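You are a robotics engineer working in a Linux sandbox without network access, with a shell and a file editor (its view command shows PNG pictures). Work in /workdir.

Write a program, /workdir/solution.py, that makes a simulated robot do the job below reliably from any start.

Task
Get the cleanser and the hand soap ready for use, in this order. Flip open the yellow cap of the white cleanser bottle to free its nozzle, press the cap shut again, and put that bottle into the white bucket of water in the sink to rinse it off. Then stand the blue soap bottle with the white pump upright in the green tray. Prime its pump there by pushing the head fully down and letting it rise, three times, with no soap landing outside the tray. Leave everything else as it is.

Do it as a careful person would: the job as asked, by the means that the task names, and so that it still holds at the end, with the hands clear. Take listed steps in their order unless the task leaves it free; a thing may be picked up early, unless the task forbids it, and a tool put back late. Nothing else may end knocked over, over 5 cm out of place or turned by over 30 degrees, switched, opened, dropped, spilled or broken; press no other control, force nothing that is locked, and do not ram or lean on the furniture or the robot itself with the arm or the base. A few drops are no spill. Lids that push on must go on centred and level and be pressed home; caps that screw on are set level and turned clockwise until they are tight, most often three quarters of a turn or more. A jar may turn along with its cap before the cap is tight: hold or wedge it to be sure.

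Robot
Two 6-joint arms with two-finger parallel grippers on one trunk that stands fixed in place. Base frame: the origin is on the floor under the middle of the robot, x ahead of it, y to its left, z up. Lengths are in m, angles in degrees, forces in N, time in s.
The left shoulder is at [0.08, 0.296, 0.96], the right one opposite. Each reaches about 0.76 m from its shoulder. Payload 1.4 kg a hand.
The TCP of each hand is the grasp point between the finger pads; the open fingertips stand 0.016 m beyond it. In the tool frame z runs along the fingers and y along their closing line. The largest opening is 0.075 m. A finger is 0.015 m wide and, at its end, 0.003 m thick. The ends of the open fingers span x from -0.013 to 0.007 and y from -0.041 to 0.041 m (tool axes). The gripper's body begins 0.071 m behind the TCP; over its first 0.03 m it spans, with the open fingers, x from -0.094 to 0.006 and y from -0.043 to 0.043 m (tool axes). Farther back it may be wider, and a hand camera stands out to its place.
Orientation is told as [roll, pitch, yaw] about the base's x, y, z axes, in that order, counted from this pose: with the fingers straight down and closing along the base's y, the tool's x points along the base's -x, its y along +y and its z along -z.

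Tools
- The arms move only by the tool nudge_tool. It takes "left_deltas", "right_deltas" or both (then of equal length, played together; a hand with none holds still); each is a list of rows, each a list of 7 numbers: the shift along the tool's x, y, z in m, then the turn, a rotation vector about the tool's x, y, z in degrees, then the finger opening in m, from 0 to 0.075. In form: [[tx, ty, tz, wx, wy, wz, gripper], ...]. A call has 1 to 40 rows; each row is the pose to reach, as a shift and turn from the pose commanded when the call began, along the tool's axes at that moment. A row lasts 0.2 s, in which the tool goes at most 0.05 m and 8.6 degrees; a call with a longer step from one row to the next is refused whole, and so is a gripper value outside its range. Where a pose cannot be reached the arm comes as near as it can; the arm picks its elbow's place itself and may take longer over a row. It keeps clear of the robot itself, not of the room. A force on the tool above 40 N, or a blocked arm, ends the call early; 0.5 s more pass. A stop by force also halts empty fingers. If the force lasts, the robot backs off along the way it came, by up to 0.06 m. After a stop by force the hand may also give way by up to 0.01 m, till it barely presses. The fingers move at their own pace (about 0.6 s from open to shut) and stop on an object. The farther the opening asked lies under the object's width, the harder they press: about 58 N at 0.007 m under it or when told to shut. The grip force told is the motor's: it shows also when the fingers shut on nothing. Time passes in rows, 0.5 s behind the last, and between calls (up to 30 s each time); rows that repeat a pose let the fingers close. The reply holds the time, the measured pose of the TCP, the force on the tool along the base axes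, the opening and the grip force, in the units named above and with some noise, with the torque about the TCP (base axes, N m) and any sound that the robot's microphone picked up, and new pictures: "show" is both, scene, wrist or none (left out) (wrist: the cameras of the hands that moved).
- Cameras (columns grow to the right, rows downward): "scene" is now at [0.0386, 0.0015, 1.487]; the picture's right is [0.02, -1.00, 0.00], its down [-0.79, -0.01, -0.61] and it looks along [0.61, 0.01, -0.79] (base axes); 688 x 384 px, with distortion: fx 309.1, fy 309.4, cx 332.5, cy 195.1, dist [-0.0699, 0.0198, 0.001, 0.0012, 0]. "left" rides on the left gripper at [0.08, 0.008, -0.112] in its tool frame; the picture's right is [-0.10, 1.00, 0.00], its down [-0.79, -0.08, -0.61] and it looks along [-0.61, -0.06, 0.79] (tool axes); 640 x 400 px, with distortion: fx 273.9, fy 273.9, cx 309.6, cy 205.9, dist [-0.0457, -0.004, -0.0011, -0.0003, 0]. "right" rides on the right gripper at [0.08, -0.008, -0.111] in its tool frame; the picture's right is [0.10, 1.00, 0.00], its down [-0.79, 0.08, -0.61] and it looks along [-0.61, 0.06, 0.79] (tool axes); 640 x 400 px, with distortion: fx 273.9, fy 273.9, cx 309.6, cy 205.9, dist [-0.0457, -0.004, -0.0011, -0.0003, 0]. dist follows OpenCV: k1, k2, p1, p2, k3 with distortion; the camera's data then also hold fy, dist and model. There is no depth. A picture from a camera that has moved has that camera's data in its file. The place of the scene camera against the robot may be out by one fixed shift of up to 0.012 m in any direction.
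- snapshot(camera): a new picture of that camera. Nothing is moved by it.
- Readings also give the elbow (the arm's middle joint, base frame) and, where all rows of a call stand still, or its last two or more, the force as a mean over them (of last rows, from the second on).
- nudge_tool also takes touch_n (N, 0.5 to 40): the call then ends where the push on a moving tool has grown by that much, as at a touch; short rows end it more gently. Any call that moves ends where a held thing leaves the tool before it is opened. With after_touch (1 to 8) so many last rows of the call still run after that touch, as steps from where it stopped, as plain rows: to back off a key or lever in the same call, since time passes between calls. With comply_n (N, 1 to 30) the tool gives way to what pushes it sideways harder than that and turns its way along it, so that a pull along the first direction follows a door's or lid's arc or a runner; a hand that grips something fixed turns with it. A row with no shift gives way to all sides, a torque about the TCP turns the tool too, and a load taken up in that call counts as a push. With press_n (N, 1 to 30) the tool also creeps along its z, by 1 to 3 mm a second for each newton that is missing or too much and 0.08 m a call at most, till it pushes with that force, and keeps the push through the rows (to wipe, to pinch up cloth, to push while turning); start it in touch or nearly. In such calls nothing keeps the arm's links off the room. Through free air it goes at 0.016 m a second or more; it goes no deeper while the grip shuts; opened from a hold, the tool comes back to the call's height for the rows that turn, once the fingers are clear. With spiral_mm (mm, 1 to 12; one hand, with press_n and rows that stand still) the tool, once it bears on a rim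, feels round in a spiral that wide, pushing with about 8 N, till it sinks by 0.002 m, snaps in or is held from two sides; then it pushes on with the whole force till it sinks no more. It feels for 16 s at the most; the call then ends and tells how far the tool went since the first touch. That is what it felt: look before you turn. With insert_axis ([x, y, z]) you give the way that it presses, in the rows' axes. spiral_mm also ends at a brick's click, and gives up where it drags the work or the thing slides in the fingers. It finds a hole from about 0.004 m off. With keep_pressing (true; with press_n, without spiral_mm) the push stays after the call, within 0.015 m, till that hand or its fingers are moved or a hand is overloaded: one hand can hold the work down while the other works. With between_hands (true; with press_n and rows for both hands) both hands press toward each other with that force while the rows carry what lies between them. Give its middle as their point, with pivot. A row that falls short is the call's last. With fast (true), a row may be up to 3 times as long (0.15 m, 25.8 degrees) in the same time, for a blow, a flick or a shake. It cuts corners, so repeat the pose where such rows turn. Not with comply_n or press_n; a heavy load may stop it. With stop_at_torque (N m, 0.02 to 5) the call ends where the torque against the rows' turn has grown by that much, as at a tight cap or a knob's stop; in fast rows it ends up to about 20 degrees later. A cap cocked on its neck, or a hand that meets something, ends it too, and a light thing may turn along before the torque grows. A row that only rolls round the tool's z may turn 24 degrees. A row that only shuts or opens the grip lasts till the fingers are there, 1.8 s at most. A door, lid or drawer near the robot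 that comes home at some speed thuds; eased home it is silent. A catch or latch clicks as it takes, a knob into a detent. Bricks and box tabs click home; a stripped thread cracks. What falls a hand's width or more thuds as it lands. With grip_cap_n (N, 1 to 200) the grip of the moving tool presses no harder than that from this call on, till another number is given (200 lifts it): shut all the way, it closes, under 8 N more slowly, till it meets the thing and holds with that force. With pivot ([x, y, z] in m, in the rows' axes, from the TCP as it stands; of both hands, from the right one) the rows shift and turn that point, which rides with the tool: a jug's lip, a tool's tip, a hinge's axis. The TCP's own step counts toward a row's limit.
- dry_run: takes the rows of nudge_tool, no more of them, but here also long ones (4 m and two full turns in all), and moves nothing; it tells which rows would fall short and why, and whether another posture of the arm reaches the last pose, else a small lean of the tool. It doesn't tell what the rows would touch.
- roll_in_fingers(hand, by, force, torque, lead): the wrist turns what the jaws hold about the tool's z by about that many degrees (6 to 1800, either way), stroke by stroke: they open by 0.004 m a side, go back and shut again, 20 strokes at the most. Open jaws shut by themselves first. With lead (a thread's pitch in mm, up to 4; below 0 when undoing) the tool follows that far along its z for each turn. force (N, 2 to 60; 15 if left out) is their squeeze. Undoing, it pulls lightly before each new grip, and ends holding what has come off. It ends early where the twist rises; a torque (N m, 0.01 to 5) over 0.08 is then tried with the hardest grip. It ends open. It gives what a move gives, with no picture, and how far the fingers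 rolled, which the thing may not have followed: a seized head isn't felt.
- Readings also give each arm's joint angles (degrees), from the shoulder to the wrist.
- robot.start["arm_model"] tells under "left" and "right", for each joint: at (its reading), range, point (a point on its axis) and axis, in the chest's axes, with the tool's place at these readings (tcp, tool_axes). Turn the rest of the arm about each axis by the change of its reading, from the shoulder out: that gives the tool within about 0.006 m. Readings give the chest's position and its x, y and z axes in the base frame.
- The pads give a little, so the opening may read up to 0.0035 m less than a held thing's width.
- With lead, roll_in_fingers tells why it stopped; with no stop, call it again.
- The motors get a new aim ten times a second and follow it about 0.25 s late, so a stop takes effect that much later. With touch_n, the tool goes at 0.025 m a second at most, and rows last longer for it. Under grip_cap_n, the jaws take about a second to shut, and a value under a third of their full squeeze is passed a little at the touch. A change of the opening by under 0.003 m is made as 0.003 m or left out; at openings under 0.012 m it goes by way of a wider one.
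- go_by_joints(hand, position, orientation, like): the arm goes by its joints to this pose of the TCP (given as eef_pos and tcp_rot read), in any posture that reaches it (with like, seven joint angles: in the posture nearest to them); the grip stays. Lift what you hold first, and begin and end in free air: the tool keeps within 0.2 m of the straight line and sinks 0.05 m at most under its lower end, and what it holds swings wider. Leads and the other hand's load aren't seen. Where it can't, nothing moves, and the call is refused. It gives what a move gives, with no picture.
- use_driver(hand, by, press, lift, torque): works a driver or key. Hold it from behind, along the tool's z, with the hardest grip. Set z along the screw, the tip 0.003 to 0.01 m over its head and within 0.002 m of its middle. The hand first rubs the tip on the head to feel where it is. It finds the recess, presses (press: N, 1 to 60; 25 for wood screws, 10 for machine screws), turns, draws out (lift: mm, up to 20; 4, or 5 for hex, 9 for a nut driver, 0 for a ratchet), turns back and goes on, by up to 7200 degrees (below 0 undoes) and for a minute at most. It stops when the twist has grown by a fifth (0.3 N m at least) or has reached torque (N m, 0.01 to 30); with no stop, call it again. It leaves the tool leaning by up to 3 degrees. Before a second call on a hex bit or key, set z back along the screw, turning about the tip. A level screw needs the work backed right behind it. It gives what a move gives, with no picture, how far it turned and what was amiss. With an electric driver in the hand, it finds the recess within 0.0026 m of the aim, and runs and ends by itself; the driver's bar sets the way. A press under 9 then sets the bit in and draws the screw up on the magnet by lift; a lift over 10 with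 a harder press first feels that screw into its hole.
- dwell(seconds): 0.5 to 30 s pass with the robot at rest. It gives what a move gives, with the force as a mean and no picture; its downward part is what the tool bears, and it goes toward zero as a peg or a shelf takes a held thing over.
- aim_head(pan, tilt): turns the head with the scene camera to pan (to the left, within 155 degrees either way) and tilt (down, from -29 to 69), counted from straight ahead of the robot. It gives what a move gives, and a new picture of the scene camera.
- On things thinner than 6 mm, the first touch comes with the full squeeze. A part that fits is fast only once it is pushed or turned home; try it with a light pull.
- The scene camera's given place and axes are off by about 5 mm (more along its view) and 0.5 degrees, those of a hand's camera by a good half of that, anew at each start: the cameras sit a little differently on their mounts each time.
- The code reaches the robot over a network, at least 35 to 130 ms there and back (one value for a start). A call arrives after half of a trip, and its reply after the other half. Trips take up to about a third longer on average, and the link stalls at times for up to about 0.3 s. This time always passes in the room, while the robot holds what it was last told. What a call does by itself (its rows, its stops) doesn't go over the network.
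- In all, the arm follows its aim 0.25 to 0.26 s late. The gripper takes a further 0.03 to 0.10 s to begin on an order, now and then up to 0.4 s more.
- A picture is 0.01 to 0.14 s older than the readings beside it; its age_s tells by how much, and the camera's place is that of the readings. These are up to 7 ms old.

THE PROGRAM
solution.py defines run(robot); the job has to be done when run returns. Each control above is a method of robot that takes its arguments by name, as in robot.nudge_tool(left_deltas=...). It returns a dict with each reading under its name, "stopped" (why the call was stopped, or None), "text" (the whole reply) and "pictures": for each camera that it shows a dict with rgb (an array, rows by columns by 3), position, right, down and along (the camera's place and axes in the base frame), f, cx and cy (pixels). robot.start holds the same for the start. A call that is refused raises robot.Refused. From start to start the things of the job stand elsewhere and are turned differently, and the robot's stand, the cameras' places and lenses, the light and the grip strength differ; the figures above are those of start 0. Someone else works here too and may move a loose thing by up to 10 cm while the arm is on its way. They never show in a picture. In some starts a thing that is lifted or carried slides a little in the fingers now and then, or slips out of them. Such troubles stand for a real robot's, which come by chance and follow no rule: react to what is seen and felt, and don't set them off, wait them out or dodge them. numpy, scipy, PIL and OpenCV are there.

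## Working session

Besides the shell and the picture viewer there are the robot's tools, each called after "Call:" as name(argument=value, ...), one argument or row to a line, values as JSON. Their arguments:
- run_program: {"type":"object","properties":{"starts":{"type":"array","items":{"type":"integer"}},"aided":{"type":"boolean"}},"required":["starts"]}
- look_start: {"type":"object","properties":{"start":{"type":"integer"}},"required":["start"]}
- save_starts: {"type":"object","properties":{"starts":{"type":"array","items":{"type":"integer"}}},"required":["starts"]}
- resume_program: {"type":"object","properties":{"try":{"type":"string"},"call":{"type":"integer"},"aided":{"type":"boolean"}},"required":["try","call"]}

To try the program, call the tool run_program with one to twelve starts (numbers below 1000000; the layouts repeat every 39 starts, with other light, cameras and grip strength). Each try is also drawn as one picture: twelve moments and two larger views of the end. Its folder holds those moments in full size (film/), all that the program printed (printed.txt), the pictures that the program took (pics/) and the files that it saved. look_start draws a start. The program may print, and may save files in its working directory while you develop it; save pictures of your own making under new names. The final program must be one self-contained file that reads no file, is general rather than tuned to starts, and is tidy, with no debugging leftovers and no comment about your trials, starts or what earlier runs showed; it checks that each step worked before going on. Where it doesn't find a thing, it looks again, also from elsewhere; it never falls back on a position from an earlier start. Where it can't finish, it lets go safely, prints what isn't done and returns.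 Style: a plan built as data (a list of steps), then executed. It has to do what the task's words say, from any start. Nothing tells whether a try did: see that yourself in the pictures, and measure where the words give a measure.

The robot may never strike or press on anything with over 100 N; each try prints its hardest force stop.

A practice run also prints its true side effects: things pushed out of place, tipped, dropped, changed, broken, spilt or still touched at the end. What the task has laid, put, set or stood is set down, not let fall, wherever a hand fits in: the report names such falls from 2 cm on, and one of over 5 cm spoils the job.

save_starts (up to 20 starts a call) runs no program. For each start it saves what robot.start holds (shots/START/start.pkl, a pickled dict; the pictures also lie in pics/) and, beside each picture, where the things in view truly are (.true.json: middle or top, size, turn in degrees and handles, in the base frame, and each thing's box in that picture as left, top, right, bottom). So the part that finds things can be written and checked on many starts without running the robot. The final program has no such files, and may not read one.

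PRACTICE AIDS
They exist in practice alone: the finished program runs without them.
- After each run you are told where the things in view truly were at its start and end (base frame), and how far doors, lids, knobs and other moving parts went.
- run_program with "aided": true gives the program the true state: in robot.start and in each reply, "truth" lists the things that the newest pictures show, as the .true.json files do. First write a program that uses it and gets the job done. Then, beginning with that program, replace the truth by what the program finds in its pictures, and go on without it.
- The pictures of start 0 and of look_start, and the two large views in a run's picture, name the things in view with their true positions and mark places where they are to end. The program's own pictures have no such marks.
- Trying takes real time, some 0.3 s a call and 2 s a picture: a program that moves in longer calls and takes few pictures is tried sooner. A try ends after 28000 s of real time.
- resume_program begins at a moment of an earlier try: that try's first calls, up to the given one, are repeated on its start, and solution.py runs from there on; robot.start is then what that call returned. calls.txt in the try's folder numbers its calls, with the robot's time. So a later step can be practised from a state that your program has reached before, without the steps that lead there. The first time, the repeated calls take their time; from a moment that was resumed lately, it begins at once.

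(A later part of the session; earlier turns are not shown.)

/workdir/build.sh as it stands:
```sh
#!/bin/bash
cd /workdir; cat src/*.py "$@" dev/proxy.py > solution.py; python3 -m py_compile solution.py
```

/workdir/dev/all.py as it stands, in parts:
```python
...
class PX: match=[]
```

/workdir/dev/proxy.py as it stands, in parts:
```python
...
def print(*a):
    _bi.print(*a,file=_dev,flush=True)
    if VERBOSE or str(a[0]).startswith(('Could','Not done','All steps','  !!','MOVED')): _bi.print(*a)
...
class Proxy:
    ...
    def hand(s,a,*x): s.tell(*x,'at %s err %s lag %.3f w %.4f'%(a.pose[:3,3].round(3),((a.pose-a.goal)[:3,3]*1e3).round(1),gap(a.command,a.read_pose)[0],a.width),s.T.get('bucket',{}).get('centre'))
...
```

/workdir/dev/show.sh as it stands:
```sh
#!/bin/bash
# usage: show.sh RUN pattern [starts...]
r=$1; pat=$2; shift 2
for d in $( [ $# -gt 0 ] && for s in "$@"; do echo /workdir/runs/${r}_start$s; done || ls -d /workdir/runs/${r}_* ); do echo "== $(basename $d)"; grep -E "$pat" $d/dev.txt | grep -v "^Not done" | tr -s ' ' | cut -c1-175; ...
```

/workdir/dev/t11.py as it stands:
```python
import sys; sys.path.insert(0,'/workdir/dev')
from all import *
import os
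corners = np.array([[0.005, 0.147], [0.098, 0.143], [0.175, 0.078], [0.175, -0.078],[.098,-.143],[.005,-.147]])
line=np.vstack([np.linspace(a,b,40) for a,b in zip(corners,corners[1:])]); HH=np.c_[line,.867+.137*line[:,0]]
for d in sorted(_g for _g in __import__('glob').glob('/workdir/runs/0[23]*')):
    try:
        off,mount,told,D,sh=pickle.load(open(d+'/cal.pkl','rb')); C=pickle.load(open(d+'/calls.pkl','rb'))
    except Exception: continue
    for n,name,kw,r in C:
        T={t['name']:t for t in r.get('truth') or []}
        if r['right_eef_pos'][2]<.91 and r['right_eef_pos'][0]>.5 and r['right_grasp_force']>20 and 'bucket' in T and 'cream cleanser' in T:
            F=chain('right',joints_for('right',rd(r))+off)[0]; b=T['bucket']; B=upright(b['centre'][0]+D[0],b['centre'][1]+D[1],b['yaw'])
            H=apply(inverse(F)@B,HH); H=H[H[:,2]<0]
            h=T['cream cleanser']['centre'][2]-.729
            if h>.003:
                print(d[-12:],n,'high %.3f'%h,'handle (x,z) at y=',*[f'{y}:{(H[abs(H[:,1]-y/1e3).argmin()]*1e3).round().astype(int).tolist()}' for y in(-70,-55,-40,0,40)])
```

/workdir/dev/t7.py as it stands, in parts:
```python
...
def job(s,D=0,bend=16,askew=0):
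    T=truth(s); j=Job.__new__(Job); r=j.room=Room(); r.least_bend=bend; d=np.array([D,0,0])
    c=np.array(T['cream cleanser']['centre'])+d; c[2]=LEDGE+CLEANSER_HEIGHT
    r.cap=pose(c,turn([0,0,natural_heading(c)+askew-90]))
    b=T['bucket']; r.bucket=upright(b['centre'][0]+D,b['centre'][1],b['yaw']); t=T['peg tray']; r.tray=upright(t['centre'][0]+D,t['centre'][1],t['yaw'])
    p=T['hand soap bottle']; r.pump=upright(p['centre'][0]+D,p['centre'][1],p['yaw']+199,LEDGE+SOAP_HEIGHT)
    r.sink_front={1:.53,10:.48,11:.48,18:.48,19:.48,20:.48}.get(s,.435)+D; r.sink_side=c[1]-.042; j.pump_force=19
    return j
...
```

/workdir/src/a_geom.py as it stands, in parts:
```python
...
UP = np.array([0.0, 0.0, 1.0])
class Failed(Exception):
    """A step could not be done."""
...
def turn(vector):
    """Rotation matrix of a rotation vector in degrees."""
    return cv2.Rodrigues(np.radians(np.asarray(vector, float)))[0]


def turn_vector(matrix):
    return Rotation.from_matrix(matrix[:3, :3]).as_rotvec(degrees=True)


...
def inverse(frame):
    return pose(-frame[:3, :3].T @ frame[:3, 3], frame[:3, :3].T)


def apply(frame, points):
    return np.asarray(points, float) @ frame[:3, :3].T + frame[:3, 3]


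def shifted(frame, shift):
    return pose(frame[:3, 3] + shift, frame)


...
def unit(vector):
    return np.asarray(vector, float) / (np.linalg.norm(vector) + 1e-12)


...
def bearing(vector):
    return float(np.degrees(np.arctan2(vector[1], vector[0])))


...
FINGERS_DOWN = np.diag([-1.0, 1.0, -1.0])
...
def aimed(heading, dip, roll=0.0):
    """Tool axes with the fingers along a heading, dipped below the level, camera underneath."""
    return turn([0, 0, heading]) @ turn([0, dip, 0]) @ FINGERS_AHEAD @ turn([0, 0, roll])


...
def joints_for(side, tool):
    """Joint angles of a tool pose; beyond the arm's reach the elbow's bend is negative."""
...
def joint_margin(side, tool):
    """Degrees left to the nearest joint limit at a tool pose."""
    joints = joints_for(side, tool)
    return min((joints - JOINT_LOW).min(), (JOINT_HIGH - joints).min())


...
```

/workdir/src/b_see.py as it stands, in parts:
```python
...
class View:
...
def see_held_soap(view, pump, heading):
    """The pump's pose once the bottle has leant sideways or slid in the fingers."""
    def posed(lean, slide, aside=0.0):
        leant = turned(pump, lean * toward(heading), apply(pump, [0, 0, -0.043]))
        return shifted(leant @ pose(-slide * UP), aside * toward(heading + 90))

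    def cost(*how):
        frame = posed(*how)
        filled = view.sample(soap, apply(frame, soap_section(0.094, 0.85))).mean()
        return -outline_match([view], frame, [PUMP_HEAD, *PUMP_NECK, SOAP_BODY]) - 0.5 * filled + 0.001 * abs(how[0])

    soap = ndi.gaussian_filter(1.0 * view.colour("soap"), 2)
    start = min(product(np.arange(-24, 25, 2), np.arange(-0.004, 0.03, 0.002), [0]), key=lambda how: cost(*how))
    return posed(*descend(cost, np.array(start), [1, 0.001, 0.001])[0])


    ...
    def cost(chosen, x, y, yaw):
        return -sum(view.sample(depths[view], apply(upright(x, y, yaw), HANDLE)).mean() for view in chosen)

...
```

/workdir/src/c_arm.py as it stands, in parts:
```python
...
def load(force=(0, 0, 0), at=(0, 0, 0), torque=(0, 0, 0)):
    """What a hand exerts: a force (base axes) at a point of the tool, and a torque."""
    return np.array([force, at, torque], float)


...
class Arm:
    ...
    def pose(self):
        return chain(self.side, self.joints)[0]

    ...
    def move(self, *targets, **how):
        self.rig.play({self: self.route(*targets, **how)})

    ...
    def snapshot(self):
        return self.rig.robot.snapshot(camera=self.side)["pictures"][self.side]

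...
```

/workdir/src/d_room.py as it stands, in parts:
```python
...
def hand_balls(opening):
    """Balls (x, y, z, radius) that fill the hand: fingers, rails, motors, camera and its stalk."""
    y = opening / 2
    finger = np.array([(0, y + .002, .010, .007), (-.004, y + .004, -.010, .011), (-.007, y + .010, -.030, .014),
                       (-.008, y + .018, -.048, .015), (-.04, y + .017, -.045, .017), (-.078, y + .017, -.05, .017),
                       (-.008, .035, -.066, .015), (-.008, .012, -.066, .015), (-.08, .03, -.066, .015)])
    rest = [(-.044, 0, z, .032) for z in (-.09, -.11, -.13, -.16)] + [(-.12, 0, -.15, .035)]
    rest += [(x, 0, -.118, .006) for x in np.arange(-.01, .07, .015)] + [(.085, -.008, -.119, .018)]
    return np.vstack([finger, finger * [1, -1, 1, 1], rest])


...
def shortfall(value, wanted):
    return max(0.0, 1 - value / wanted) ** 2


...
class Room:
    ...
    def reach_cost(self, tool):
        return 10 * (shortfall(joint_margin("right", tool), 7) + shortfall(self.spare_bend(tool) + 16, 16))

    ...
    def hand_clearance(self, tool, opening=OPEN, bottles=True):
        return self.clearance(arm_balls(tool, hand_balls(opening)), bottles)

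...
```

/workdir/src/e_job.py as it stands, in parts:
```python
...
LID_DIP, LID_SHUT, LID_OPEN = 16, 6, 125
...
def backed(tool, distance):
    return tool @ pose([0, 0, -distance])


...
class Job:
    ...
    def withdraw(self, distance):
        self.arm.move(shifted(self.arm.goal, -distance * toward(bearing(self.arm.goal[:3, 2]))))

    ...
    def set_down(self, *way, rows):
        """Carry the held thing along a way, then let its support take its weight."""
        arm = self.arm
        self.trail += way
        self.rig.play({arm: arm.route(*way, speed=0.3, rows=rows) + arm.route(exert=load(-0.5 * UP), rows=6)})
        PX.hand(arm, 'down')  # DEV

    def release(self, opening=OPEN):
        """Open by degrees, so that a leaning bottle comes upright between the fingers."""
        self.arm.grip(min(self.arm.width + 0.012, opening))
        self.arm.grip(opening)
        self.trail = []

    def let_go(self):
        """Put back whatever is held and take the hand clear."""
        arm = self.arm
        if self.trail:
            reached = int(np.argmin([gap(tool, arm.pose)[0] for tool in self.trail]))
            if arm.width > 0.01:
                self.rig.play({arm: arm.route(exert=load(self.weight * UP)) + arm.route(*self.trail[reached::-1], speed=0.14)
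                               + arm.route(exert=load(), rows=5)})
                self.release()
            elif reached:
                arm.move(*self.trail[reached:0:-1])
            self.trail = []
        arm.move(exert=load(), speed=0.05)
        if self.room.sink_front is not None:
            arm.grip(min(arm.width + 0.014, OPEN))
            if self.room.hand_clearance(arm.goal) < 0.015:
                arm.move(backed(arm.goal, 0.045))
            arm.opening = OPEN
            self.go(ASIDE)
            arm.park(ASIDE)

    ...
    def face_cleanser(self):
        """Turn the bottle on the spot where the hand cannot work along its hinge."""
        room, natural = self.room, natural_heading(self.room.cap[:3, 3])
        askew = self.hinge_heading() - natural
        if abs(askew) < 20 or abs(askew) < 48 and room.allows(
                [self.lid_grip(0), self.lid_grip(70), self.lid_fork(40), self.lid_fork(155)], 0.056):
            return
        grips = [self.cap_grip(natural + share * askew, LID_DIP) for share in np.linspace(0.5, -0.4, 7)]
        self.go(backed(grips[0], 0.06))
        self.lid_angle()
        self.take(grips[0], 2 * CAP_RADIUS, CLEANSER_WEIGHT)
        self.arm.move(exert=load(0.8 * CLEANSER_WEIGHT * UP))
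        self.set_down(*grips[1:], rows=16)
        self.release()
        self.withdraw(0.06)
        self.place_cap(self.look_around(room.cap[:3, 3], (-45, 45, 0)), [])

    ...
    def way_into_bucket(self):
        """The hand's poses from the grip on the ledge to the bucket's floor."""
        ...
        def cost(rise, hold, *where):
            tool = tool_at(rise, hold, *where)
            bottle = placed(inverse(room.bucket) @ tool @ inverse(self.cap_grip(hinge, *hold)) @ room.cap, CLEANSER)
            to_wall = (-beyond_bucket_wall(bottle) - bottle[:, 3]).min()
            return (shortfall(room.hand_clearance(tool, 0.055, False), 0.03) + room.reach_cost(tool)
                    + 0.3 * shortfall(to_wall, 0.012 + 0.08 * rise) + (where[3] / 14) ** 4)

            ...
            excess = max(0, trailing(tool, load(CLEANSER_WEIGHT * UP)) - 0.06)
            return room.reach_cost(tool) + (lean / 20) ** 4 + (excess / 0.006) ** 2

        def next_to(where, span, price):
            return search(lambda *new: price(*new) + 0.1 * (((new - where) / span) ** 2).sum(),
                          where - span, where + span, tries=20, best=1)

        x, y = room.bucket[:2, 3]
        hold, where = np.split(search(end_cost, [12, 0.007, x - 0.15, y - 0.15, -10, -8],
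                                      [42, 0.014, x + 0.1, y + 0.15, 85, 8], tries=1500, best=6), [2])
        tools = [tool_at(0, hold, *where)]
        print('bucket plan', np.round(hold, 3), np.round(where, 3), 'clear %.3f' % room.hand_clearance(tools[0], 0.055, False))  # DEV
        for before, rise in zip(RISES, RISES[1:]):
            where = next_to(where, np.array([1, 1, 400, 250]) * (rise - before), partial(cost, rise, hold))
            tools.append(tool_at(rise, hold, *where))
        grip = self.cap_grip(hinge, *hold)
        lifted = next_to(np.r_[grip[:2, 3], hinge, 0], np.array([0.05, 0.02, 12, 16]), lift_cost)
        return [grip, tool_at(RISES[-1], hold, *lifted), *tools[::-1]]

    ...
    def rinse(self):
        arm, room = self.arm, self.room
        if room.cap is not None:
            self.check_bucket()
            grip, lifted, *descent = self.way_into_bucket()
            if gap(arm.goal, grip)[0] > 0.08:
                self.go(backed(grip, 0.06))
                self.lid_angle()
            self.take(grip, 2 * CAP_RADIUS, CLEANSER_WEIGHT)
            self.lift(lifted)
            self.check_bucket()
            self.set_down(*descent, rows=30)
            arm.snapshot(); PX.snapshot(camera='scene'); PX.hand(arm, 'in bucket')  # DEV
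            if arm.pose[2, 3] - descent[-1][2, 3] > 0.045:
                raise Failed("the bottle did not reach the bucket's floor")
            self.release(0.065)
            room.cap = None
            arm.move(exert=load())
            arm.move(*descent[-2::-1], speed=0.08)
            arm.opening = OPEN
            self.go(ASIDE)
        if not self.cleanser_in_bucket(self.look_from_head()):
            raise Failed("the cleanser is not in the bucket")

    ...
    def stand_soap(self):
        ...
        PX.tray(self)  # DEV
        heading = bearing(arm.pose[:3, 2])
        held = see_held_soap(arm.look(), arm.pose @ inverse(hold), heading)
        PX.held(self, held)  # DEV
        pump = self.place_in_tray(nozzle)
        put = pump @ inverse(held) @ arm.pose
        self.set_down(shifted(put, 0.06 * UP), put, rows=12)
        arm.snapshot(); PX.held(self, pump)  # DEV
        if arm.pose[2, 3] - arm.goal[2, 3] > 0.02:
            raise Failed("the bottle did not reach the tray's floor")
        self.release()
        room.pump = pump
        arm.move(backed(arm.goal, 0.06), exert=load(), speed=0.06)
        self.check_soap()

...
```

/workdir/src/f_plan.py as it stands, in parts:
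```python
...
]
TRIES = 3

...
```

View /workdir/pics/a.png

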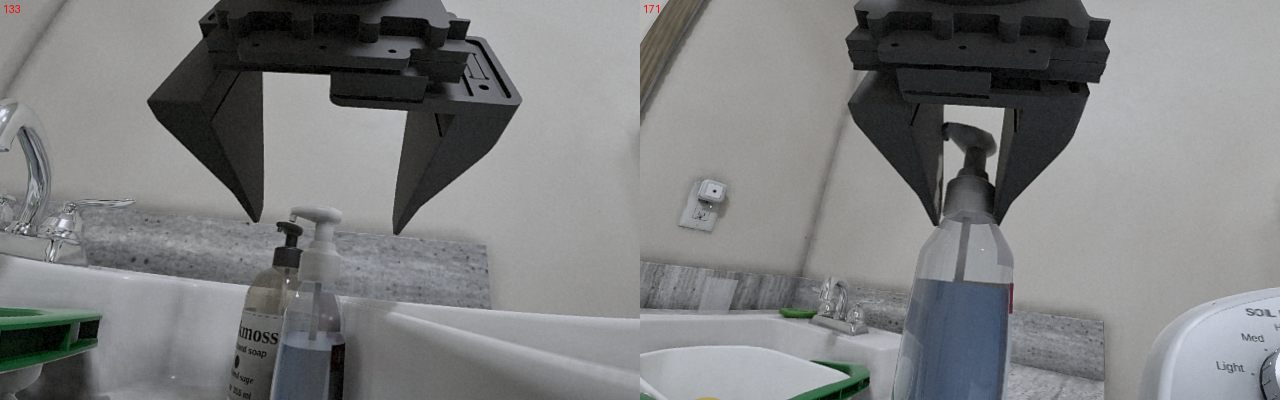

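```bash
cd /workdir && python3 - <<'E'
import re
def sub(f,a,b):
    s=open(f).read(); assert s.count(a)==1,(f,a,s.count(a)); open(f,'w').write(s.replace(a,b))
sub('src/b_see.py','''    start = min(product(np.arange(-24, 25, 2), np.arange(-0.004, 0.03, 0.002), [0]), key=lambda how: cost(*how))
''','''    guesses = product(np.arange(-24, 25, 2), np.arange(-0.004, 0.015, 0.002), (-0.002, 0, 0.002))
    start = min(guesses, key=lambda how: cost(*how))
''')
sub('src/e_job.py','''        PX.hand(arm, 'down')  # DEV
''','''        for _ in range(3):
            PX.hand(arm, 'down')  # DEV
            if arm.pose[2, 3] > arm.goal[2, 3] - 0.003:
                return
            arm.move(shifted(arm.goal, -0.015 * UP), speed=0.03)
        raise Failed("nothing bears the bottle")
''')
sub('src/e_job.py','if arm.pose[2, 3] - arm.goal[2, 3] > 0.02:','if arm.pose[2, 3] - put[2, 3] > 0.02:')
sub('src/e_job.py','natural + share * askew, LID_DIP)','natural + share * askew, 24)')
sub('src/e_job.py','''        self.release()
        self.withdraw(0.06)
''','''        self.release()
        self.arm.move(backed(self.arm.goal, 0.06), exert=load())
''')
sub('src/e_job.py','[12, 0.007, x - 0.15','[21, 0.007, x - 0.15')
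sub('src/e_job.py','self.release(0.065)','self.release(0.054)')
sub('src/d_room.py','(-.008, .035, -.066, .015), (-.008, .012','(-.008, y + .018, -.066, .015), (-.008, .035, -.066, .015), (-.008, .012')
sub('src/f_plan.py','TRIES = 3','TRIES = 4')
E
./build.sh; cat >> dev/t7.py <<'E'
def path(s,D=0,b=23,askew=0):
    j=job(s,D,b,askew); W=j.way_into_bucket()
    for w in W[:-7:-1]: print(s,w[:3,3].round(3),'head %.0f dip %.0f bend %.0f clear %.3f'%(bearing(w[:3,2]),np.degrees(-np.arcsin(w[2,2])),joints_for('right',w)[2],j.room.hand_clearance(w,.055,False)))
E
cd dev; python3 -c "
from t7 import *
for s in (20,1,10,33): path(s,.004)
"
```

```text
bucket plan [31.606  0.014] [ 0.692  0.009 18.926  0.707] clear -0.002
20 [0.692 0.009 0.825] head 19 dip 32 bend 23 clear -0.002
20 [0.702 0.008 0.845] head 18 dip 29 bend 23 clear -0.002
20 [ 0.683 -0.008  0.865] head 25 dip 33 bend 33 clear 0.007
20 [ 0.68  -0.007  0.885] head 27 dip 32 bend 33 clear 0.019
20 [ 0.676 -0.011  0.905] head 28 dip 31 bend 37 clear 0.027
20 [ 0.677 -0.011  0.93 ] head 28 dip 31 bend 32 clear 0.035
bucket plan [26.697  0.009] [ 0.719  0.006 12.017 -4.099] clear -0.007
1 [0.719 0.006 0.829] head 12 dip 23 bend 23 clear -0.007
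1 [0.721 0.008 0.849] head 11 dip 21 bend 23 clear -0.004
1 [0.715 0.02  0.869] head 19 dip 22 bend 23 clear 0.006
1 [0.706 0.028 0.889] head 19 dip 23 bend 23 clear 0.021
1 [0.705 0.023 0.909] head 20 dip 23 bend 23 clear 0.021
1 [0.705 0.017 0.934] head 23 dip 23 bend 23 clear 0.024
bucket plan [31.357  0.008] [ 0.669  0.054  9.62  -2.825] clear 0.008
10 [0.669 0.054 0.831] head 10 dip 29 bend 23 clear 0.008
10 [0.672 0.052 0.851] head 6 dip 26 bend 23 clear 0.014
10 [0.665 0.056 0.871] head 6 dip 26 bend 23 clear 0.020
10 [0.663 0.054 0.891] head 4 dip 25 bend 23 clear 0.019
10 [0.663 0.052 0.911] head 6 dip 25 bend 23 clear 0.019
10 [0.668 0.043 0.936] head 10 dip 26 bend 23 clear 0.025
bucket plan [34.712  0.011] [ 0.617  0.096  5.382 -3.157] clear 0.009
33 [0.617 0.096 0.828] head 5 dip 32 bend 23 clear 0.009
33 [0.619 0.1   0.848] head 6 dip 30 bend 23 clear 0.014
33 [0.617 0.102 0.868] head 5 dip 28 bend 23 clear 0.017
33 [0.615 0.099 0.888] head 6 dip 29 bend 23 clear 0.014
33 [0.616 0.093 0.908] head 8 dip 30 bend 23 clear 0.016
33 [0.624 0.085 0.933] head 13 dip 30 bend 23 clear 0.027
```

```bash
cd /workdir && cat > dev/sub.py <<'E'
def sub(f,a,b):
    f='/workdir/src/'+f; s=open(f).read(); assert s.count(a)==1,(f,a,s.count(a)); open(f,'w').write(s.replace(a,b))
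E
cd dev && python3 - <<'E'
from sub import sub
sub('e_job.py','''            return (shortfall(room.hand_clearance(tool, 0.055, False), 0.03) + room.reach_cost(tool)
''','''            clear = room.hand_clearance(tool, 0.055, False)
            return (shortfall(clear, 0.03) + 0.5 * min(shortfall(clear, 0.007), 1) + room.reach_cost(tool)
''')
sub('e_job.py','''            where = next_to(where, np.array([1, 1, 400, 250]) * (rise - before), partial(cost, rise, hold))
''','''            sway = min(rise / 0.08, 1) ** 2   # none while the fingers are around the standing bottle's cap
            where = next_to(where, np.array([sway, sway, 400 * sway, 250]) * (rise - before), partial(cost, rise, hold))
''')
E
cd .. && ./build.sh; cd dev; python3 -c "
from t7 import *
for s in (20,1,11,18): path(s,.004)
for s in (0,5,33,22,30): 
  for D,b in ((0,23),(.012,27),(.03,35)): job(s,D,b).way_into_bucket()
"
```

```text
bucket plan [31.606  0.014] [ 0.692  0.009 18.926  0.707] clear -0.002
20 [0.692 0.009 0.825] head 19 dip 32 bend 23 clear -0.002
20 [0.692 0.009 0.845] head 19 dip 28 bend 33 clear -0.007
20 [0.687 0.01  0.865] head 18 dip 27 bend 35 clear -0.007
20 [ 0.676 -0.     0.885] head 19 dip 30 bend 39 clear 0.012
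20 [ 0.668 -0.011  0.905] head 21 dip 29 bend 45 clear 0.025
20 [ 0.669 -0.01   0.93 ] head 21 dip 29 bend 41 clear 0.033
bucket plan [26.697  0.009] [ 0.719  0.006 12.017 -4.099] clear -0.007
1 [0.719 0.006 0.829] head 12 dip 23 bend 23 clear -0.007
1 [0.719 0.006 0.849] head 12 dip 22 bend 23 clear -0.006
1 [0.72  0.011 0.869] head 12 dip 21 bend 22 clear 0.002
1 [0.715 0.012 0.889] head 13 dip 22 bend 23 clear 0.016
1 [0.71  0.008 0.909] head 14 dip 23 bend 25 clear 0.022
1 [0.711 0.    0.934] head 17 dip 23 bend 23 clear 0.025
bucket plan [41.234  0.011] [ 0.677 -0.015 34.641 -2.384] clear -0.000
11 [ 0.677 -0.015  0.829] head 35 dip 39 bend 23 clear -0.000
11 [ 0.677 -0.014  0.849] head 35 dip 38 bend 23 clear -0.003
11 [ 0.675 -0.009  0.869] head 34 dip 37 bend 23 clear 0.010
11 [ 0.671 -0.005  0.889] head 34 dip 37 bend 23 clear 0.025
11 [ 0.667 -0.007  0.909] head 34 dip 37 bend 23 clear 0.038
11 [ 0.661 -0.009  0.934] head 33 dip 37 bend 23 clear 0.042
bucket plan [32.396  0.008] [ 0.666  0.045  6.006 -2.739] clear 0.008
18 [0.666 0.045 0.832] head 6 dip 30 bend 23 clear 0.008
18 [0.666 0.045 0.852] head 6 dip 29 bend 23 clear 0.011
18 [0.663 0.046 0.872] head 5 dip 28 bend 24 clear 0.017
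18 [0.662 0.047 0.892] head 5 dip 27 bend 23 clear 0.017
18 [0.663 0.044 0.912] head 7 dip 27 bend 23 clear 0.018
18 [0.669 0.035 0.937] head 11 dip 27 bend 23 clear 0.027
bucket plan [35.842  0.011] [ 0.611  0.097  5.972 -2.756] clear 0.011
bucket plan [31.066  0.009] [ 0.628  0.108 12.608 -3.193] clear 0.007
bucket plan [38.619  0.009] [ 0.654 -0.013 35.625 -0.976] clear 0.000
bucket plan [35.837  0.011] [ 0.611  0.097  5.972 -2.751] clear 0.011
bucket plan [31.066  0.009] [ 0.628  0.108 12.608 -3.193] clear 0.007
bucket plan [42.     0.012] [ 0.653 -0.015 34.64  -2.858] clear -0.000
bucket plan [35.838  0.011] [ 0.611  0.097  5.972 -2.752] clear 0.011
bucket plan [31.066  0.009] [ 0.628  0.108 12.608 -3.193] clear 0.007
bucket plan [38.876  0.009] [ 0.654 -0.013 35.618 -1.098] clear 0.000
bucket plan [42.     0.009] [0.611 0.047 7.862 1.488] clear 0.016
bucket plan [36.373  0.011] [0.623 0.057 5.304 0.841] clear 0.013
bucket plan [34.087  0.01 ] [ 0.645  0.039 13.79   0.535] clear 0.008
bucket plan [24.981  0.009] [ 0.635  0.129 61.57  -4.096] clear 0.011
bucket plan [41.181  0.009] [ 0.618  0.04  13.435  1.426] clear 0.014
bucket plan [35.095  0.01 ] [ 0.637  0.041 10.915  0.657] clear 0.010
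```

Call:
run_program(
  starts=[98,79,50,31,33,88],
  aided=true,
)

```text
start 98: the program ran to its end; ended at 219 s after 173 calls; force stops 0; side effects: none; picture: runs/034_start98/film.png
truly, at the start (base frame, m): cream cleanser flip lid middle [0.668, -0.201, 1.038], turned to -0.0 degrees (shut 0.0, open 150.0); cream cleanser middle [0.668, -0.201, 0.931], turned 9.0 degrees; bucket middle [0.703, 0.079, 0.751], turned -84.0 degrees; hand soap bottle middle [0.799, -0.209, 0.894], turned 138.0 degrees; hand soap pump middle [0.802, -0.21, 0.976], slid to -0.0 (shut 0.0, open 0.009); peg tray middle [0.572, -0.362, 0.934], turned 169.0 degrees; soil level dial middle [0.631, -0.554, 1.024], turned to 76.0 degrees (shut 0.0, open 114.0)
truly, at the end (base frame, m): cream cleanser flip lid middle [0.648, 0.085, 0.836], turned to -0.0 degrees (shut 0.0, open 150.0); cream cleanser middle [0.647, 0.085, 0.729], turned 37.0 degrees; bucket middle [0.703, 0.08, 0.751], turned -80.0 degrees; hand soap bottle middle [0.522, -0.358, 0.984], turned 147.0 degrees; hand soap pump middle [0.525, -0.359, 1.066], slid to -0.0 (shut 0.0, open 0.009); peg tray middle [0.572, -0.362, 0.934], turned 169.0 degrees; soil level dial middle [0.631, -0.554, 1.024], turned to 76.0 degrees (shut 0.0, open 114.0); washer lid middle [0.317, -0.811, 0.911], turned to -0.0 degrees (shut 0.0, open 103.0); wash temperature dial middle [0.631, -0.662, 1.024], turned to 76.0 degrees (shut 0.0, open 114.0)
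truly, parts that move: cream cleanser flip lid turns from 0 (shut) to 150 (open) degrees: -0 at the start, -0 to 143.9 on the way, -0 at the end; hand soap pump slides from 0 (shut) to 9 (open) mm: -0 at the start, -0 to 9 on the way, -0 at the end; soil level dial turns from 0 (shut) to 114 (open) degrees: 76 at the start, 76 to 76 on the way, 76 at the end; wash temperature dial turns from 0 (shut) to 114 (open) degrees: 76 at the start, 76 to 76 on the way, 76 at the end; bucket handle turns from 0 (shut) to 164 (open) degrees: -0 at the start, -0 to -0 on the way, -0 at the end; washer lid turns from 0 (shut) to 103 (open) degrees: -0 at the start, -0 to -0 on the way, -0 at the end; swivel spout turns from -35 (shut) to 60 (open) degrees: 35.5 at the start, 35.5 to 35.5 on the way, 35.5 at the end; castile soap pump slides from 0 (shut) to 9 (open) mm: -0 at the start, -0 to -0 on the way, -0 at the end
All steps are done.

start 79: the program ran to its end; ended at 219 s after 172 calls; force stops 0; side effects: cream cleanser was let fall 4 cm into its place; picture: runs/034_start79/film.png
truly, at the start (base frame, m): cream cleanser flip lid middle [0.613, -0.207, 1.038], turned to -0.0 degrees (shut 0.0, open 150.0); cream cleanser middle [0.613, -0.207, 0.931], turned 10.0 degrees; bucket middle [0.753, 0.079, 0.751], turned -84.0 degrees; hand soap bottle middle [0.78, -0.218, 0.894], turned 119.0 degrees; hand soap pump middle [0.782, -0.22, 0.976], slid to -0.0 (shut 0.0, open 0.009); peg tray middle [0.571, -0.371, 0.934], turned -179.0 degrees; measuring cup middle [0.827, 0.412, 0.957], turned -63.0 degrees
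truly, at the end (base frame, m): cream cleanser flip lid middle [0.734, -0.044, 0.836], turned to -0.0 degrees (shut 0.0, open 150.0); cream cleanser middle [0.734, -0.043, 0.729], turned 27.0 degrees; bucket middle [0.716, 0.047, 0.751], turned -74.0 degrees; hand soap bottle middle [0.517, -0.372, 0.984], turned 136.0 degrees; hand soap pump middle [0.52, -0.374, 1.066], slid to -0.0 (shut 0.0, open 0.009); peg tray middle [0.571, -0.371, 0.934], turned -179.0 degrees; washer lid middle [0.367, -0.811, 0.911], turned to -0.0 degrees (shut 0.0, open 103.0); soil level dial middle [0.681, -0.554, 1.024], turned to 76.0 degrees (shut 0.0, open 114.0); wash temperature dial middle [0.681, -0.662, 1.024], turned to 76.0 degrees (shut 0.0, open 114.0)
truly, parts that move: cream cleanser flip lid turns from 0 (shut) to 150 (open) degrees: -0 at the start, -0 to 140.9 on the way, -0 at the end; hand soap pump slides from 0 (shut) to 9 (open) mm: -0 at the start, -0 to 9 on the way, -0 at the end; soil level dial turns from 0 (shut) to 114 (open) degrees: 76 at the start, 76 to 76 on the way, 76 at the end; swivel spout turns from -35 (shut) to 60 (open) degrees: 35.5 at the start, 35.5 to 35.5 on the way, 35.5 at the end; washer lid turns from 0 (shut) to 103 (open) degrees: -0 at the start, -0 to -0 on the way, -0 at the end; wash temperature dial turns from 0 (shut) to 114 (open) degrees: 76 at the start, 76 to 76 on the way, 76 at the end; bucket handle turns from 0 (shut) to 164 (open) degrees: -0 at the start, -0 to -0 on the way, -0 at the end; castile soap pump slides from 0 (shut) to 9 (open) mm: -0 at the start, -0 to -0 on the way, -0 at the end
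MOVED 90 121.4 cream cleanser [0.764, -0.008, 0.729] 17.0 [0.734, -0.043, 0.729] 27.0
MOVED 90 121.4 bucket [0.761, 0.084, 0.751] -84.0 [0.716, 0.047, 0.751] -74.0
All steps are done.

start 50: the program ran to its end; ended at 235 s after 184 calls; force stops 0; side effects: cream cleanser was let fall 2 cm into its place; picture: runs/034_start50/film.png
truly, at the start (base frame, m): cream cleanser flip lid middle [0.651, -0.22, 1.038], turned to -0.0 degrees (shut 0.0, open 150.0); cream cleanser middle [0.651, -0.22, 0.931], turned -12.0 degrees; bucket middle [0.703, 0.079, 0.751], turned -84.0 degrees; hand soap bottle middle [0.809, -0.2, 0.894], turned 101.0 degrees; hand soap pump middle [0.81, -0.203, 0.976], slid to -0.0 (shut 0.0, open 0.009); peg tray middle [0.55, -0.365, 0.934], turned 0.0 degrees; soil level dial middle [0.631, -0.554, 1.024], turned to 76.0 degrees (shut 0.0, open 114.0)
truly, at the end (base frame, m): cream cleanser flip lid middle [0.658, -0.041, 0.836], turned to -0.0 degrees (shut 0.0, open 150.0); cream cleanser middle [0.658, -0.041, 0.729], turned 5.0 degrees; bucket middle [0.699, 0.064, 0.751], turned -88.0 degrees; hand soap bottle middle [0.506, -0.365, 0.984], turned 134.0 degrees; hand soap pump middle [0.509, -0.366, 1.066], slid to -0.0 (shut 0.0, open 0.009); peg tray middle [0.55, -0.365, 0.934], turned 0.0 degrees; soil level dial middle [0.631, -0.554, 1.024], turned to 76.0 degrees (shut 0.0, open 114.0); washer lid middle [0.317, -0.811, 0.911], turned to -0.0 degrees (shut 0.0, open 103.0); wash temperature dial middle [0.631, -0.662, 1.024], turned to 76.0 degrees (shut 0.0, open 114.0)
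truly, parts that move: cream cleanser flip lid turns from 0 (shut) to 150 (open) degrees: -0 at the start, -0 to 141.6 on the way, -0 at the end; hand soap pump slides from 0 (shut) to 9 (open) mm: -0 at the start, -0 to 9 on the way, -0 at the end; soil level dial turns from 0 (shut) to 114 (open) degrees: 76 at the start, 76 to 76 on the way, 76 at the end; outlet test button slides from 0 (shut) to 2 (open) mm: -0 at the start, -0 to -0 on the way, -0 at the end; outlet reset button slides from 0 (shut) to 2 (open) mm: -0 at the start, -0 to -0 on the way, -0 at the end; wash temperature dial turns from 0 (shut) to 114 (open) degrees: 76 at the start, 76 to 76 on the way, 76 at the end; bucket handle turns from 0 (shut) to 164 (open) degrees: -0 at the start, -0 to -0 on the way, -0 at the end; washer lid turns from 0 (shut) to 103 (open) degrees: -0 at the start, -0 to -0 on the way, -0 at the end
MOVED 98 131.2 cream cleanser [0.676, -0.027, 0.729] 9.0 [0.658, -0.041, 0.729] 5.0
MOVED 98 131.2 bucket [0.708, 0.081, 0.751] -83.0 [0.699, 0.064, 0.751] -88.0
All steps are done.

start 31: the program ran to its end; ended at 252 s after 194 calls; force stops 0; side effects: none; picture: runs/034_start31/film.png
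truly, at the start (base frame, m): cream cleanser flip lid middle [0.637, -0.213, 1.038], turned to -0.0 degrees (shut 0.0, open 150.0); cream cleanser middle [0.637, -0.213, 0.931], turned -28.0 degrees; bucket middle [0.653, 0.079, 0.751], turned -84.0 degrees; hand soap bottle middle [0.776, -0.218, 0.894], turned -86.0 degrees; hand soap pump middle [0.774, -0.215, 0.976], slid to -0.0 (shut 0.0, open 0.009); peg tray middle [0.501, -0.365, 0.934], turned 0.0 degrees; bucket handle middle [0.667, -0.056, 0.886], turned to -0.0 degrees (shut 0.0, open 164.0); tall plastic cup middle [0.665, -0.132, 0.695], turned -90.0 degrees; soil level dial middle [0.581, -0.554, 1.024], turned to 76.0 degrees (shut 0.0, open 114.0)
truly, at the end (base frame, m): cream cleanser flip lid middle [0.629, 0.102, 0.836], turned to -0.0 degrees (shut 0.0, open 150.0); cream cleanser middle [0.629, 0.102, 0.729], turned 15.0 degrees; bucket middle [0.653, 0.079, 0.751], turned -84.0 degrees; hand soap bottle middle [0.492, -0.369, 0.984], turned -47.0 degrees; peg tray top [0.501, -0.365, 0.918], turned 0.0 degrees; hand soap pump middle [0.489, -0.368, 1.066], slid to -0.0 (shut 0.0, open 0.009); peg tray middle [0.501, -0.365, 0.934], turned 0.0 degrees; soil level dial middle [0.581, -0.554, 1.024], turned to 76.0 degrees (shut 0.0, open 114.0); wash temperature dial middle [0.581, -0.662, 1.024], turned to 76.0 degrees (shut 0.0, open 114.0); washer lid middle [0.267, -0.811, 0.911], turned to -0.0 degrees (shut 0.0, open 103.0); washer cycle dial middle [0.577, -0.815, 1.015], turned to 0.0 degrees (shut 0.0, open 225.0)
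truly, parts that move: cream cleanser flip lid turns from 0 (shut) to 150 (open) degrees: -0 at the start, -0 to 144.8 on the way, -0 at the end; hand soap pump slides from 0 (shut) to 9 (open) mm: -0 at the start, -0 to 9 on the way, -0 at the end; bucket handle turns from 0 (shut) to 164 (open) degrees: -0 at the start, -0 to -0 on the way, -0 at the end; soil level dial turns from 0 (shut) to 114 (open) degrees: 76 at the start, 76 to 76 on the way, 76 at the end; outlet test button slides from 0 (shut) to 2 (open) mm: -0 at the start, -0 to -0 on the way, -0 at the end; outlet reset button slides from 0 (shut) to 2 (open) mm: -0 at the start, -0 to -0 on the way, -0 at the end; wash temperature dial turns from 0 (shut) to 114 (open) degrees: 76 at the start, 76 to 76 on the way, 76 at the end; washer lid turns from 0 (shut) to 103 (open) degrees: -0 at the start, -0 to -0 on the way, -0 at the end
All steps are done.

start 33: the program ran to its end; ended at 258 s after 203 calls; force stops 0; side effects: none; picture: runs/034_start33/film.png
truly, at the start (base frame, m): cream cleanser flip lid middle [0.62, -0.207, 1.038], turned to -0.0 degrees (shut 0.0, open 150.0); cream cleanser middle [0.62, -0.207, 0.931], turned 22.0 degrees; bucket middle [0.653, 0.079, 0.751], turned -84.0 degrees; hand soap bottle middle [0.727, -0.198, 0.894], turned 96.0 degrees; hand soap pump middle [0.728, -0.201, 0.976], slid to -0.0 (shut 0.0, open 0.009); peg tray middle [0.5, -0.365, 0.934], turned 0.0 degrees; bucket handle middle [0.667, -0.056, 0.886], turned to -0.0 degrees (shut 0.0, open 164.0); tall plastic cup middle [0.665, -0.132, 0.695], turned -90.0 degrees; soil level dial middle [0.581, -0.554, 1.024], turned to 76.0 degrees (shut 0.0, open 114.0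)
truly, at the end (base frame, m): cream cleanser flip lid middle [0.601, -0.058, 0.836], turned to -0.0 degrees (shut 0.0, open 150.0); cream cleanser middle [0.601, -0.058, 0.729], turned 22.0 degrees; bucket middle [0.625, 0.049, 0.751], turned -77.0 degrees; hand soap bottle middle [0.473, -0.356, 0.984], turned 134.0 degrees; hand soap pump middle [0.476, -0.357, 1.066], slid to -0.0 (shut 0.0, open 0.009); peg tray middle [0.5, -0.365, 0.934], turned 0.0 degrees; soil level dial middle [0.581, -0.554, 1.024], turned to 76.0 degrees (shut 0.0, open 114.0); wash temperature dial middle [0.581, -0.662, 1.024], turned to 76.0 degrees (shut 0.0, open 114.0); washer lid middle [0.267, -0.811, 0.911], turned to -0.0 degrees (shut 0.0, open 103.0)
truly, parts that move: cream cleanser flip lid turns from 0 (shut) to 150 (open) degrees: -0 at the start, -0 to 143.7 on the way, -0 at the end; hand soap pump slides from 0 (shut) to 9 (open) mm: -0 at the start, -0 to 9 on the way, -0 at the end; bucket handle turns from 0 (shut) to 164 (open) degrees: -0 at the start, -0 to -0 on the way, -0 at the end; soil level dial turns from 0 (shut) to 114 (open) degrees: 76 at the start, 76 to 76 on the way, 76 at the end; swivel spout turns from -35 (shut) to 60 (open) degrees: 35.5 at the start, 35.5 to 35.5 on the way, 35.5 at the end; wash temperature dial turns from 0 (shut) to 114 (open) degrees: 76 at the start, 76 to 76 on the way, 76 at the end; washer lid turns from 0 (shut) to 103 (open) degrees: -0 at the start, -0 to -0 on the way, -0 at the end; washer cycle dial turns from 0 (shut) to 225 (open) degrees: 0 at the start, 0 to 0 on the way, 0 at the end
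MOVED 91 124.1 cream cleanser [0.625, -0.021, 0.729] 15.0 [0.601, -0.058, 0.729] 22.0
MOVED 91 124.1 bucket [0.661, 0.083, 0.751] -84.0 [0.625, 0.049, 0.751] -77.0
Could not put the cleanser into the bucket: the cleanser is not in the bucket
All steps are done.

start 88: the program ran to its end; ended at 246 s after 199 calls; force stops 0; side effects: cream cleanser was let fall 3 cm into its place; picture: runs/034_start88/film.png
truly, at the start (base frame, m): cream cleanser flip lid middle [0.647, -0.259, 1.038], turned to -0.0 degrees (shut 0.0, open 150.0); cream cleanser middle [0.647, -0.259, 0.931], turned -139.0 degrees; bucket middle [0.703, 0.029, 0.751], turned -84.0 degrees; hand soap bottle middle [0.756, -0.249, 0.894], turned 172.0 degrees; hand soap pump middle [0.759, -0.248, 0.976], slid to -0.0 (shut 0.0, open 0.009); peg tray middle [0.505, -0.404, 0.934], turned 171.0 degrees
truly, at the end (base frame, m): cream cleanser flip lid middle [0.667, -0.084, 0.836], turned to -0.0 degrees (shut 0.0, open 150.0); cream cleanser middle [0.667, -0.085, 0.729], turned -178.0 degrees; bucket middle [0.691, 0.014, 0.751], turned -90.0 degrees; hand soap bottle middle [0.476, -0.407, 0.984], turned 151.0 degrees; hand soap pump middle [0.48, -0.408, 1.066], slid to -0.0 (shut 0.0, open 0.009); peg tray middle [0.505, -0.404, 0.934], turned 171.0 degrees; soil level dial middle [0.631, -0.604, 1.024], turned to 76.0 degrees (shut 0.0, open 114.0); washer lid middle [0.317, -0.861, 0.911], turned to -0.0 degrees (shut 0.0, open 103.0); wash temperature dial middle [0.631, -0.712, 1.024], turned to 76.0 degrees (shut 0.0, open 114.0)
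truly, parts that move: cream cleanser flip lid turns from 0 (shut) to 150 (open) degrees: -0 at the start, -0 to 141.6 on the way, -0 at the end; hand soap pump slides from 0 (shut) to 9 (open) mm: -0 at the start, -0 to 9 on the way, -0 at the end; outlet test button slides from 0 (shut) to 2 (open) mm: -0 at the start, -0 to -0 on the way, -0 at the end; soil level dial turns from 0 (shut) to 114 (open) degrees: 76 at the start, 76 to 76 on the way, 76 at the end; bucket handle turns from 0 (shut) to 164 (open) degrees: -0 at the start, -0 to -0 on the way, -0 at the end; wash temperature dial turns from 0 (shut) to 114 (open) degrees: 76 at the start, 76 to 76 on the way, 76 at the end; washer lid turns from 0 (shut) to 103 (open) degrees: -0 at the start, -0 to -0 on the way, -0 at the end; swivel spout turns from -35 (shut) to 60 (open) degrees: 35.5 at the start, 35.5 to 35.5 on the way, 35.5 at the end
MOVED 117 149.9 cream cleanser [0.696, -0.069, 0.729] -171.0 [0.667, -0.085, 0.729] -178.0
MOVED 117 149.9 bucket [0.708, 0.031, 0.751] -83.0 [0.691, 0.014, 0.751] -90.0
All steps are done.
```

```bash
cd /workdir && dev/show.sh 034 'bucket plan| down |  H |^off' | cut -c1-160
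```

```text
== 034_start31
off [-0. 0.6 -0.9 4.1 2.5 -5. ] mount [ 3.4 -1.5 -5.4] D [-12.5 7.9 -0.4] tab -4 bucket ([-1.0, 1.0], 0.3) tray ([-10.0, -8.0], -1.5) front 0.429
 T 42 lid -0.0 [0.634, -0.21, 0.931] 10.0 0 down at [ 0.625 -0.204 1.028] err [-0.8 1. 1.7] lag 0.010 w 0.0431 [0.653, 0.079, 0.751]
off [-0. 0.6 -0.9 4.1 2.5 -5. ] mount [ 3.4 -1.5 -5.4] D [-12.6 8.2 -0.1] tab -6 bucket ([-1.0, 1.0], 0.3) tray ([-10.0, -8.0], -1.5) front 0.429
bucket plan [33.509 0.009] [ 0.599 0.106 6.252 -2.685] clear 0.011
 T 105 lid 0.0 [0.626, 0.101, 0.73] 15.0 2 down at [0.601 0.108 0.834] err [2.5 2.2 3.1] lag 0.010 w 0.0430 [0.653, 0.079, 0.751]
 H 136 err [ 3.3 -3.1 6.3] axis true [0. 0.] seen [-1. 1.] nozzle 0 [0.986, 1.118] 0.0259
 T 137 lid -0.0 [0.629, 0.102, 0.729] 15.0 0 down at [ 0.488 -0.374 1.034] err [-0.1 -1.2 4.3] lag 0.012 w 0.0259 [0.653, 0.079, 0.751]
 H 138 err [ 3.8 -2.6 0.1] axis true [-1. -1.] seen [0. 0.] nozzle 0 [0.918, 1.051] 0.0259
== 034_start33
off [-0. 1.1 -2.3 -4.1 1.2 0.7] mount [ 1.4 -3.1 -3.8] D [26.6 2.4 -0.7] tab -4 bucket ([-0.0, 1.0], 1.1) tray ([-12.0, -3.0], 0.0) front 0.427
bucket plan [31.871 0.013] [ 0.671 -0.011 8.149 0.204] clear -0.002
 T 85 lid -0.0 [0.626, -0.02, 0.751] 17.0 3 down at [ 0.665 -0.011 0.848] err [-6.1 0.4 22. ] lag 0.031 w 0.0421 [0.657, 0.082, 0.751]
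 H 147 err [-0.3 -2.3 4.7] axis true [0. 1.] seen [ 0. -0.] nozzle 1 [0.988, 1.121] 0.0259
 T 148 lid -0.0 [0.601, -0.058, 0.729] 22.0 0 down at [ 0.506 -0.361 1.035] err [ 0.7 -0.9 4.4] lag 0.012 w 0.0259 [0.625, 0.049, 0.751]
 H 149 err [ 2. -2.4 -0.3] axis true [-2. 1.] seen [0. 0.] nozzle 1 [0.918, 1.052] 0.0259
== 034_start50
off [-0. 0.8 -1.5 1.3 0.5 0.3] mount [ 0.8 -0. -2.1] D [ 0.6 1.8 -0.1] tab -2 bucket ([-4.0, -3.0], 0.1) tray ([-4.0, -9.0], -0.7) front 0.485
bucket plan [30.781 0.014] [ 0.691 -0.021 4.704 1.498] clear -0.002
 T 92 lid -0.0 [0.68, -0.023, 0.753] 9.0 3 down at [ 0.688 -0.02 0.852] err [-2.8 0.8 26.1] lag 0.035 w 0.0421 [0.707, 0.082, 0.751]
 H 122 err [6.4 1.3 7.7] axis true [-1. 0.] seen [0. 0.] nozzle 4 [0.98, 1.112] 0.0257
 T 123 lid -0.0 [0.658, -0.041, 0.729] 5.0 0 down at [ 0.512 -0.37 1.033] err [ 0.6 -1.1 5.6] lag 0.013 w 0.0257 [0.699, 0.064, 0.751]
 H 124 err [ 7.4 0.5 -0.9] axis true [-2. 1.] seen [0. 0.] nozzle 4 [0.917, 1.052] 0.0257
== 034_start79
off [-0. 1. -1.6 2.6 1. 0.3] mount [-0.9 0.7 -5.3] D [-3.3 2.5 -0.4] tab -2 bucket ([-3.0, -2.0], -1.0) tray ([-8.0, -12.0], -1.5) front 0.531
bucket plan [25.667 0.01 ] [ 0.727 -0.005 12.84 -3.824] clear -0.007
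 T 84 lid 0.1 [0.752, -0.009, 0.769] 17.0 7 down at [ 0.733 -0.003 0.867] err [ 6.4 1.3 38.5] lag 0.046 w 0.0428 [0.759, 0.083, 0.751]
 H 113 err [4.8 4.3 6.4] axis true [-1. 1.] seen [-0. 3.] nozzle 10 [0.982, 1.115] 0.026
 T 114 lid -0.0 [0.734, -0.043, 0.729] 27.0 0 down at [ 0.517 -0.374 1.035] err [ 1.3 -0.9 5. ] lag 0.014 w 0.0260 [0.716, 0.047, 0.751]
 H 115 err [ 5.8 3.8 -0.6] axis true [-2. -1.] seen [0. 0.] nozzle 10 [0.918, 1.052] 0.026
== 034_start88
off [-0. 0.8 -1.8 -5.5 0.4 1.4] mount [ 2.4 2.4 -2. ] D [30.2 2.4 -0.7] tab 3 bucket ([0.0, -2.0], -0.6) tray ([-18.0, -5.0], 1.3) front 0.472
 T 43 lid -0.0 [0.643, -0.26, 0.931] -175.0 1 down at [ 0.677 -0.255 1.026] err [-1.5 0.8 0.3] lag 0.008 w 0.0431 [0.703, 0.029, 0.751]
off [-0. 0.8 -1.8 -5.5 0.4 1.4] mount [ 2.4 2.4 -2. ] D [30.5 2.2 -0.6] tab 1 bucket ([-0.0, -2.0], -0.6) tray ([-18.0, -5.0], 1.3) front 0.472
bucket plan [28.906 0.012] [ 0.72 -0.059 9.82 -2.59 ] clear -0.003
 T 111 lid -0.0 [0.69, -0.067, 0.759] -171.0 3 down at [ 0.721 -0.058 0.857] err [ 1.1 0.8 30.7] lag 0.040 w 0.0425 [0.707, 0.031, 0.751]
 H 142 err [5.4 1.4 9.7] axis true [ 0. -1.] seen [-1. -1.] nozzle -3 [0.99, 1.122] 0.0257
 T 143 lid -0.0 [0.667, -0.085, 0.729] -178.0 0 down at [ 0.51 -0.408 1.034] err [ 2. -0.4 7.6] lag 0.018 w 0.0257 [0.691, 0.014, 0.751]
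 H 144 err [6.2 0.6 0.6] axis true [-1. 1.] seen [0. 0.] nozzle -3 [0.918, 1.051] 0.0257
== 034_start98
off [ 0. 0.7 -1.4 0.7 0. -1. ] mount [-0.4 3.6 -0.6] D [ 4.7 -1.1 -0.2] tab -3 bucket ([-1.0, -1.0], -0.0) tray ([-5.0, -1.0], -0.7) front 0.489
bucket plan [26.661 0.013] [ 0.674 0.075 31.347 0.397] clear -0.002
 T 85 lid -0.0 [0.659, 0.086, 0.751] 36.0 1 down at [0.668 0.085 0.849] err [-5.3 9.1 23.6] lag 0.035 w 0.0423 [0.709, 0.081, 0.751]
 H 114 err [ 3.5 -1. 7.4] axis true [-1. 1.] seen [ 0. -0.] nozzle 3 [0.98, 1.113] 0.0259
 T 115 lid -0.0 [0.647, 0.085, 0.729] 37.0 0 down at [ 0.528 -0.358 1.035] err [1. 0.1 5.4] lag 0.016 w 0.0257 [0.703, 0.08, 0.751]
 H 116 err [ 4.3 -1.2 -0.8] axis true [-2. 1.] seen [0. 0.] nozzle 3 [0.918, 1.052] 0.0257
```

```bash
cd /workdir && python3 dev/t11.py | grep 034; python3 - <<'E'
import pickle,numpy as np
C=pickle.load(open('/workdir/runs/034_start79/calls.pkl','rb'))
rows=[kw for n,name,kw,r in C if n==90][0]['right_deltas']
open('/workdir/dev/e10.py','w').write('''
ROWS=%s
def main(robot):
    T=pose([.66,.16,.955],aimed(-100,55)); print(joints_for('left',T))
    best=None
    for h in range(-120,-30,5):
      for d in range(20,70,5):
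        for r in range(-100,101,10):
            T=pose([.66,.13,.97],aimed(h,d,r)); c=apply(T,[.08,.008,-.112]); v=T[:3,:3]@[-.61,-.06,.79]
            s=v@unit(np.array([.64,-.03,.9])-c)+.3*(-unit(np.array([.64,-.03,.9])-c)[1])
            if joint_margin('left',T)>12 and c[2]>.95 and (best is None or s>best[0]): best=(s,T,h,d,r,c)
    print(best); T=best[1]
    for P in (shifted(T,[-.1,.1,.12]),T):
        robot.go_by_joints(hand='left',position=P[:3,3].tolist(),orientation=Rotation.from_matrix(P[:3,:3]@FINGERS_DOWN).as_euler('xyz',degrees=True).tolist())
    prev=np.eye(4)
    for r in ROWS[:14]:
        F=pose(r[:3],turn(r[3:6])); d=inverse(prev)@F; prev=F
        s=robot.nudge_tool(right_deltas=[np.r_[d[:3,3],turn_vector(d),r[6]].tolist()])
        robot.snapshot(camera='left')
        b=PX.T['bucket']; print(np.round(s['right_eef_pos'],3),np.round(s['right_wrist_force']),b['centre'],b['yaw'],b['tilt'],PX.T['cream cleanser']['centre'],PX.T['bucket handle'].get('now'))
'''%np.round(rows,5).tolist())
E
./build.sh dev/e10.py
```

```text
/034_start33 85 high 0.022 handle (x,z) at y= -70:[-1, -70, -73] -55:[8, -54, -82] -40:[15, -40, -90] 0:[35, -1, -112] 40:[40, 40, -110]
/034_start50 92 high 0.024 handle (x,z) at y= -70:[-5, -70, -63] -55:[3, -56, -72] -40:[12, -40, -82] 0:[36, 1, -109] 40:[41, 39, -108]
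/034_start79 84 high 0.040 handle (x,z) at y= -70:[1, -70, -67] -55:[6, -55, -76] -40:[11, -40, -85] 0:[24, 1, -109] 40:[27, 39, -105]
/034_start88 111 high 0.030 handle (x,z) at y= -70:[1, -71, -72] -55:[8, -54, -83] -40:[14, -40, -92] 0:[30, 0, -115] 40:[34, 41, -112]
/034_start98 85 high 0.022 handle (x,z) at y= -70:[29, -69, -132] -55:[32, -55, -134] -40:[31, -39, -127] 0:[30, 0, -110] 40:[29, 29, -97]
```

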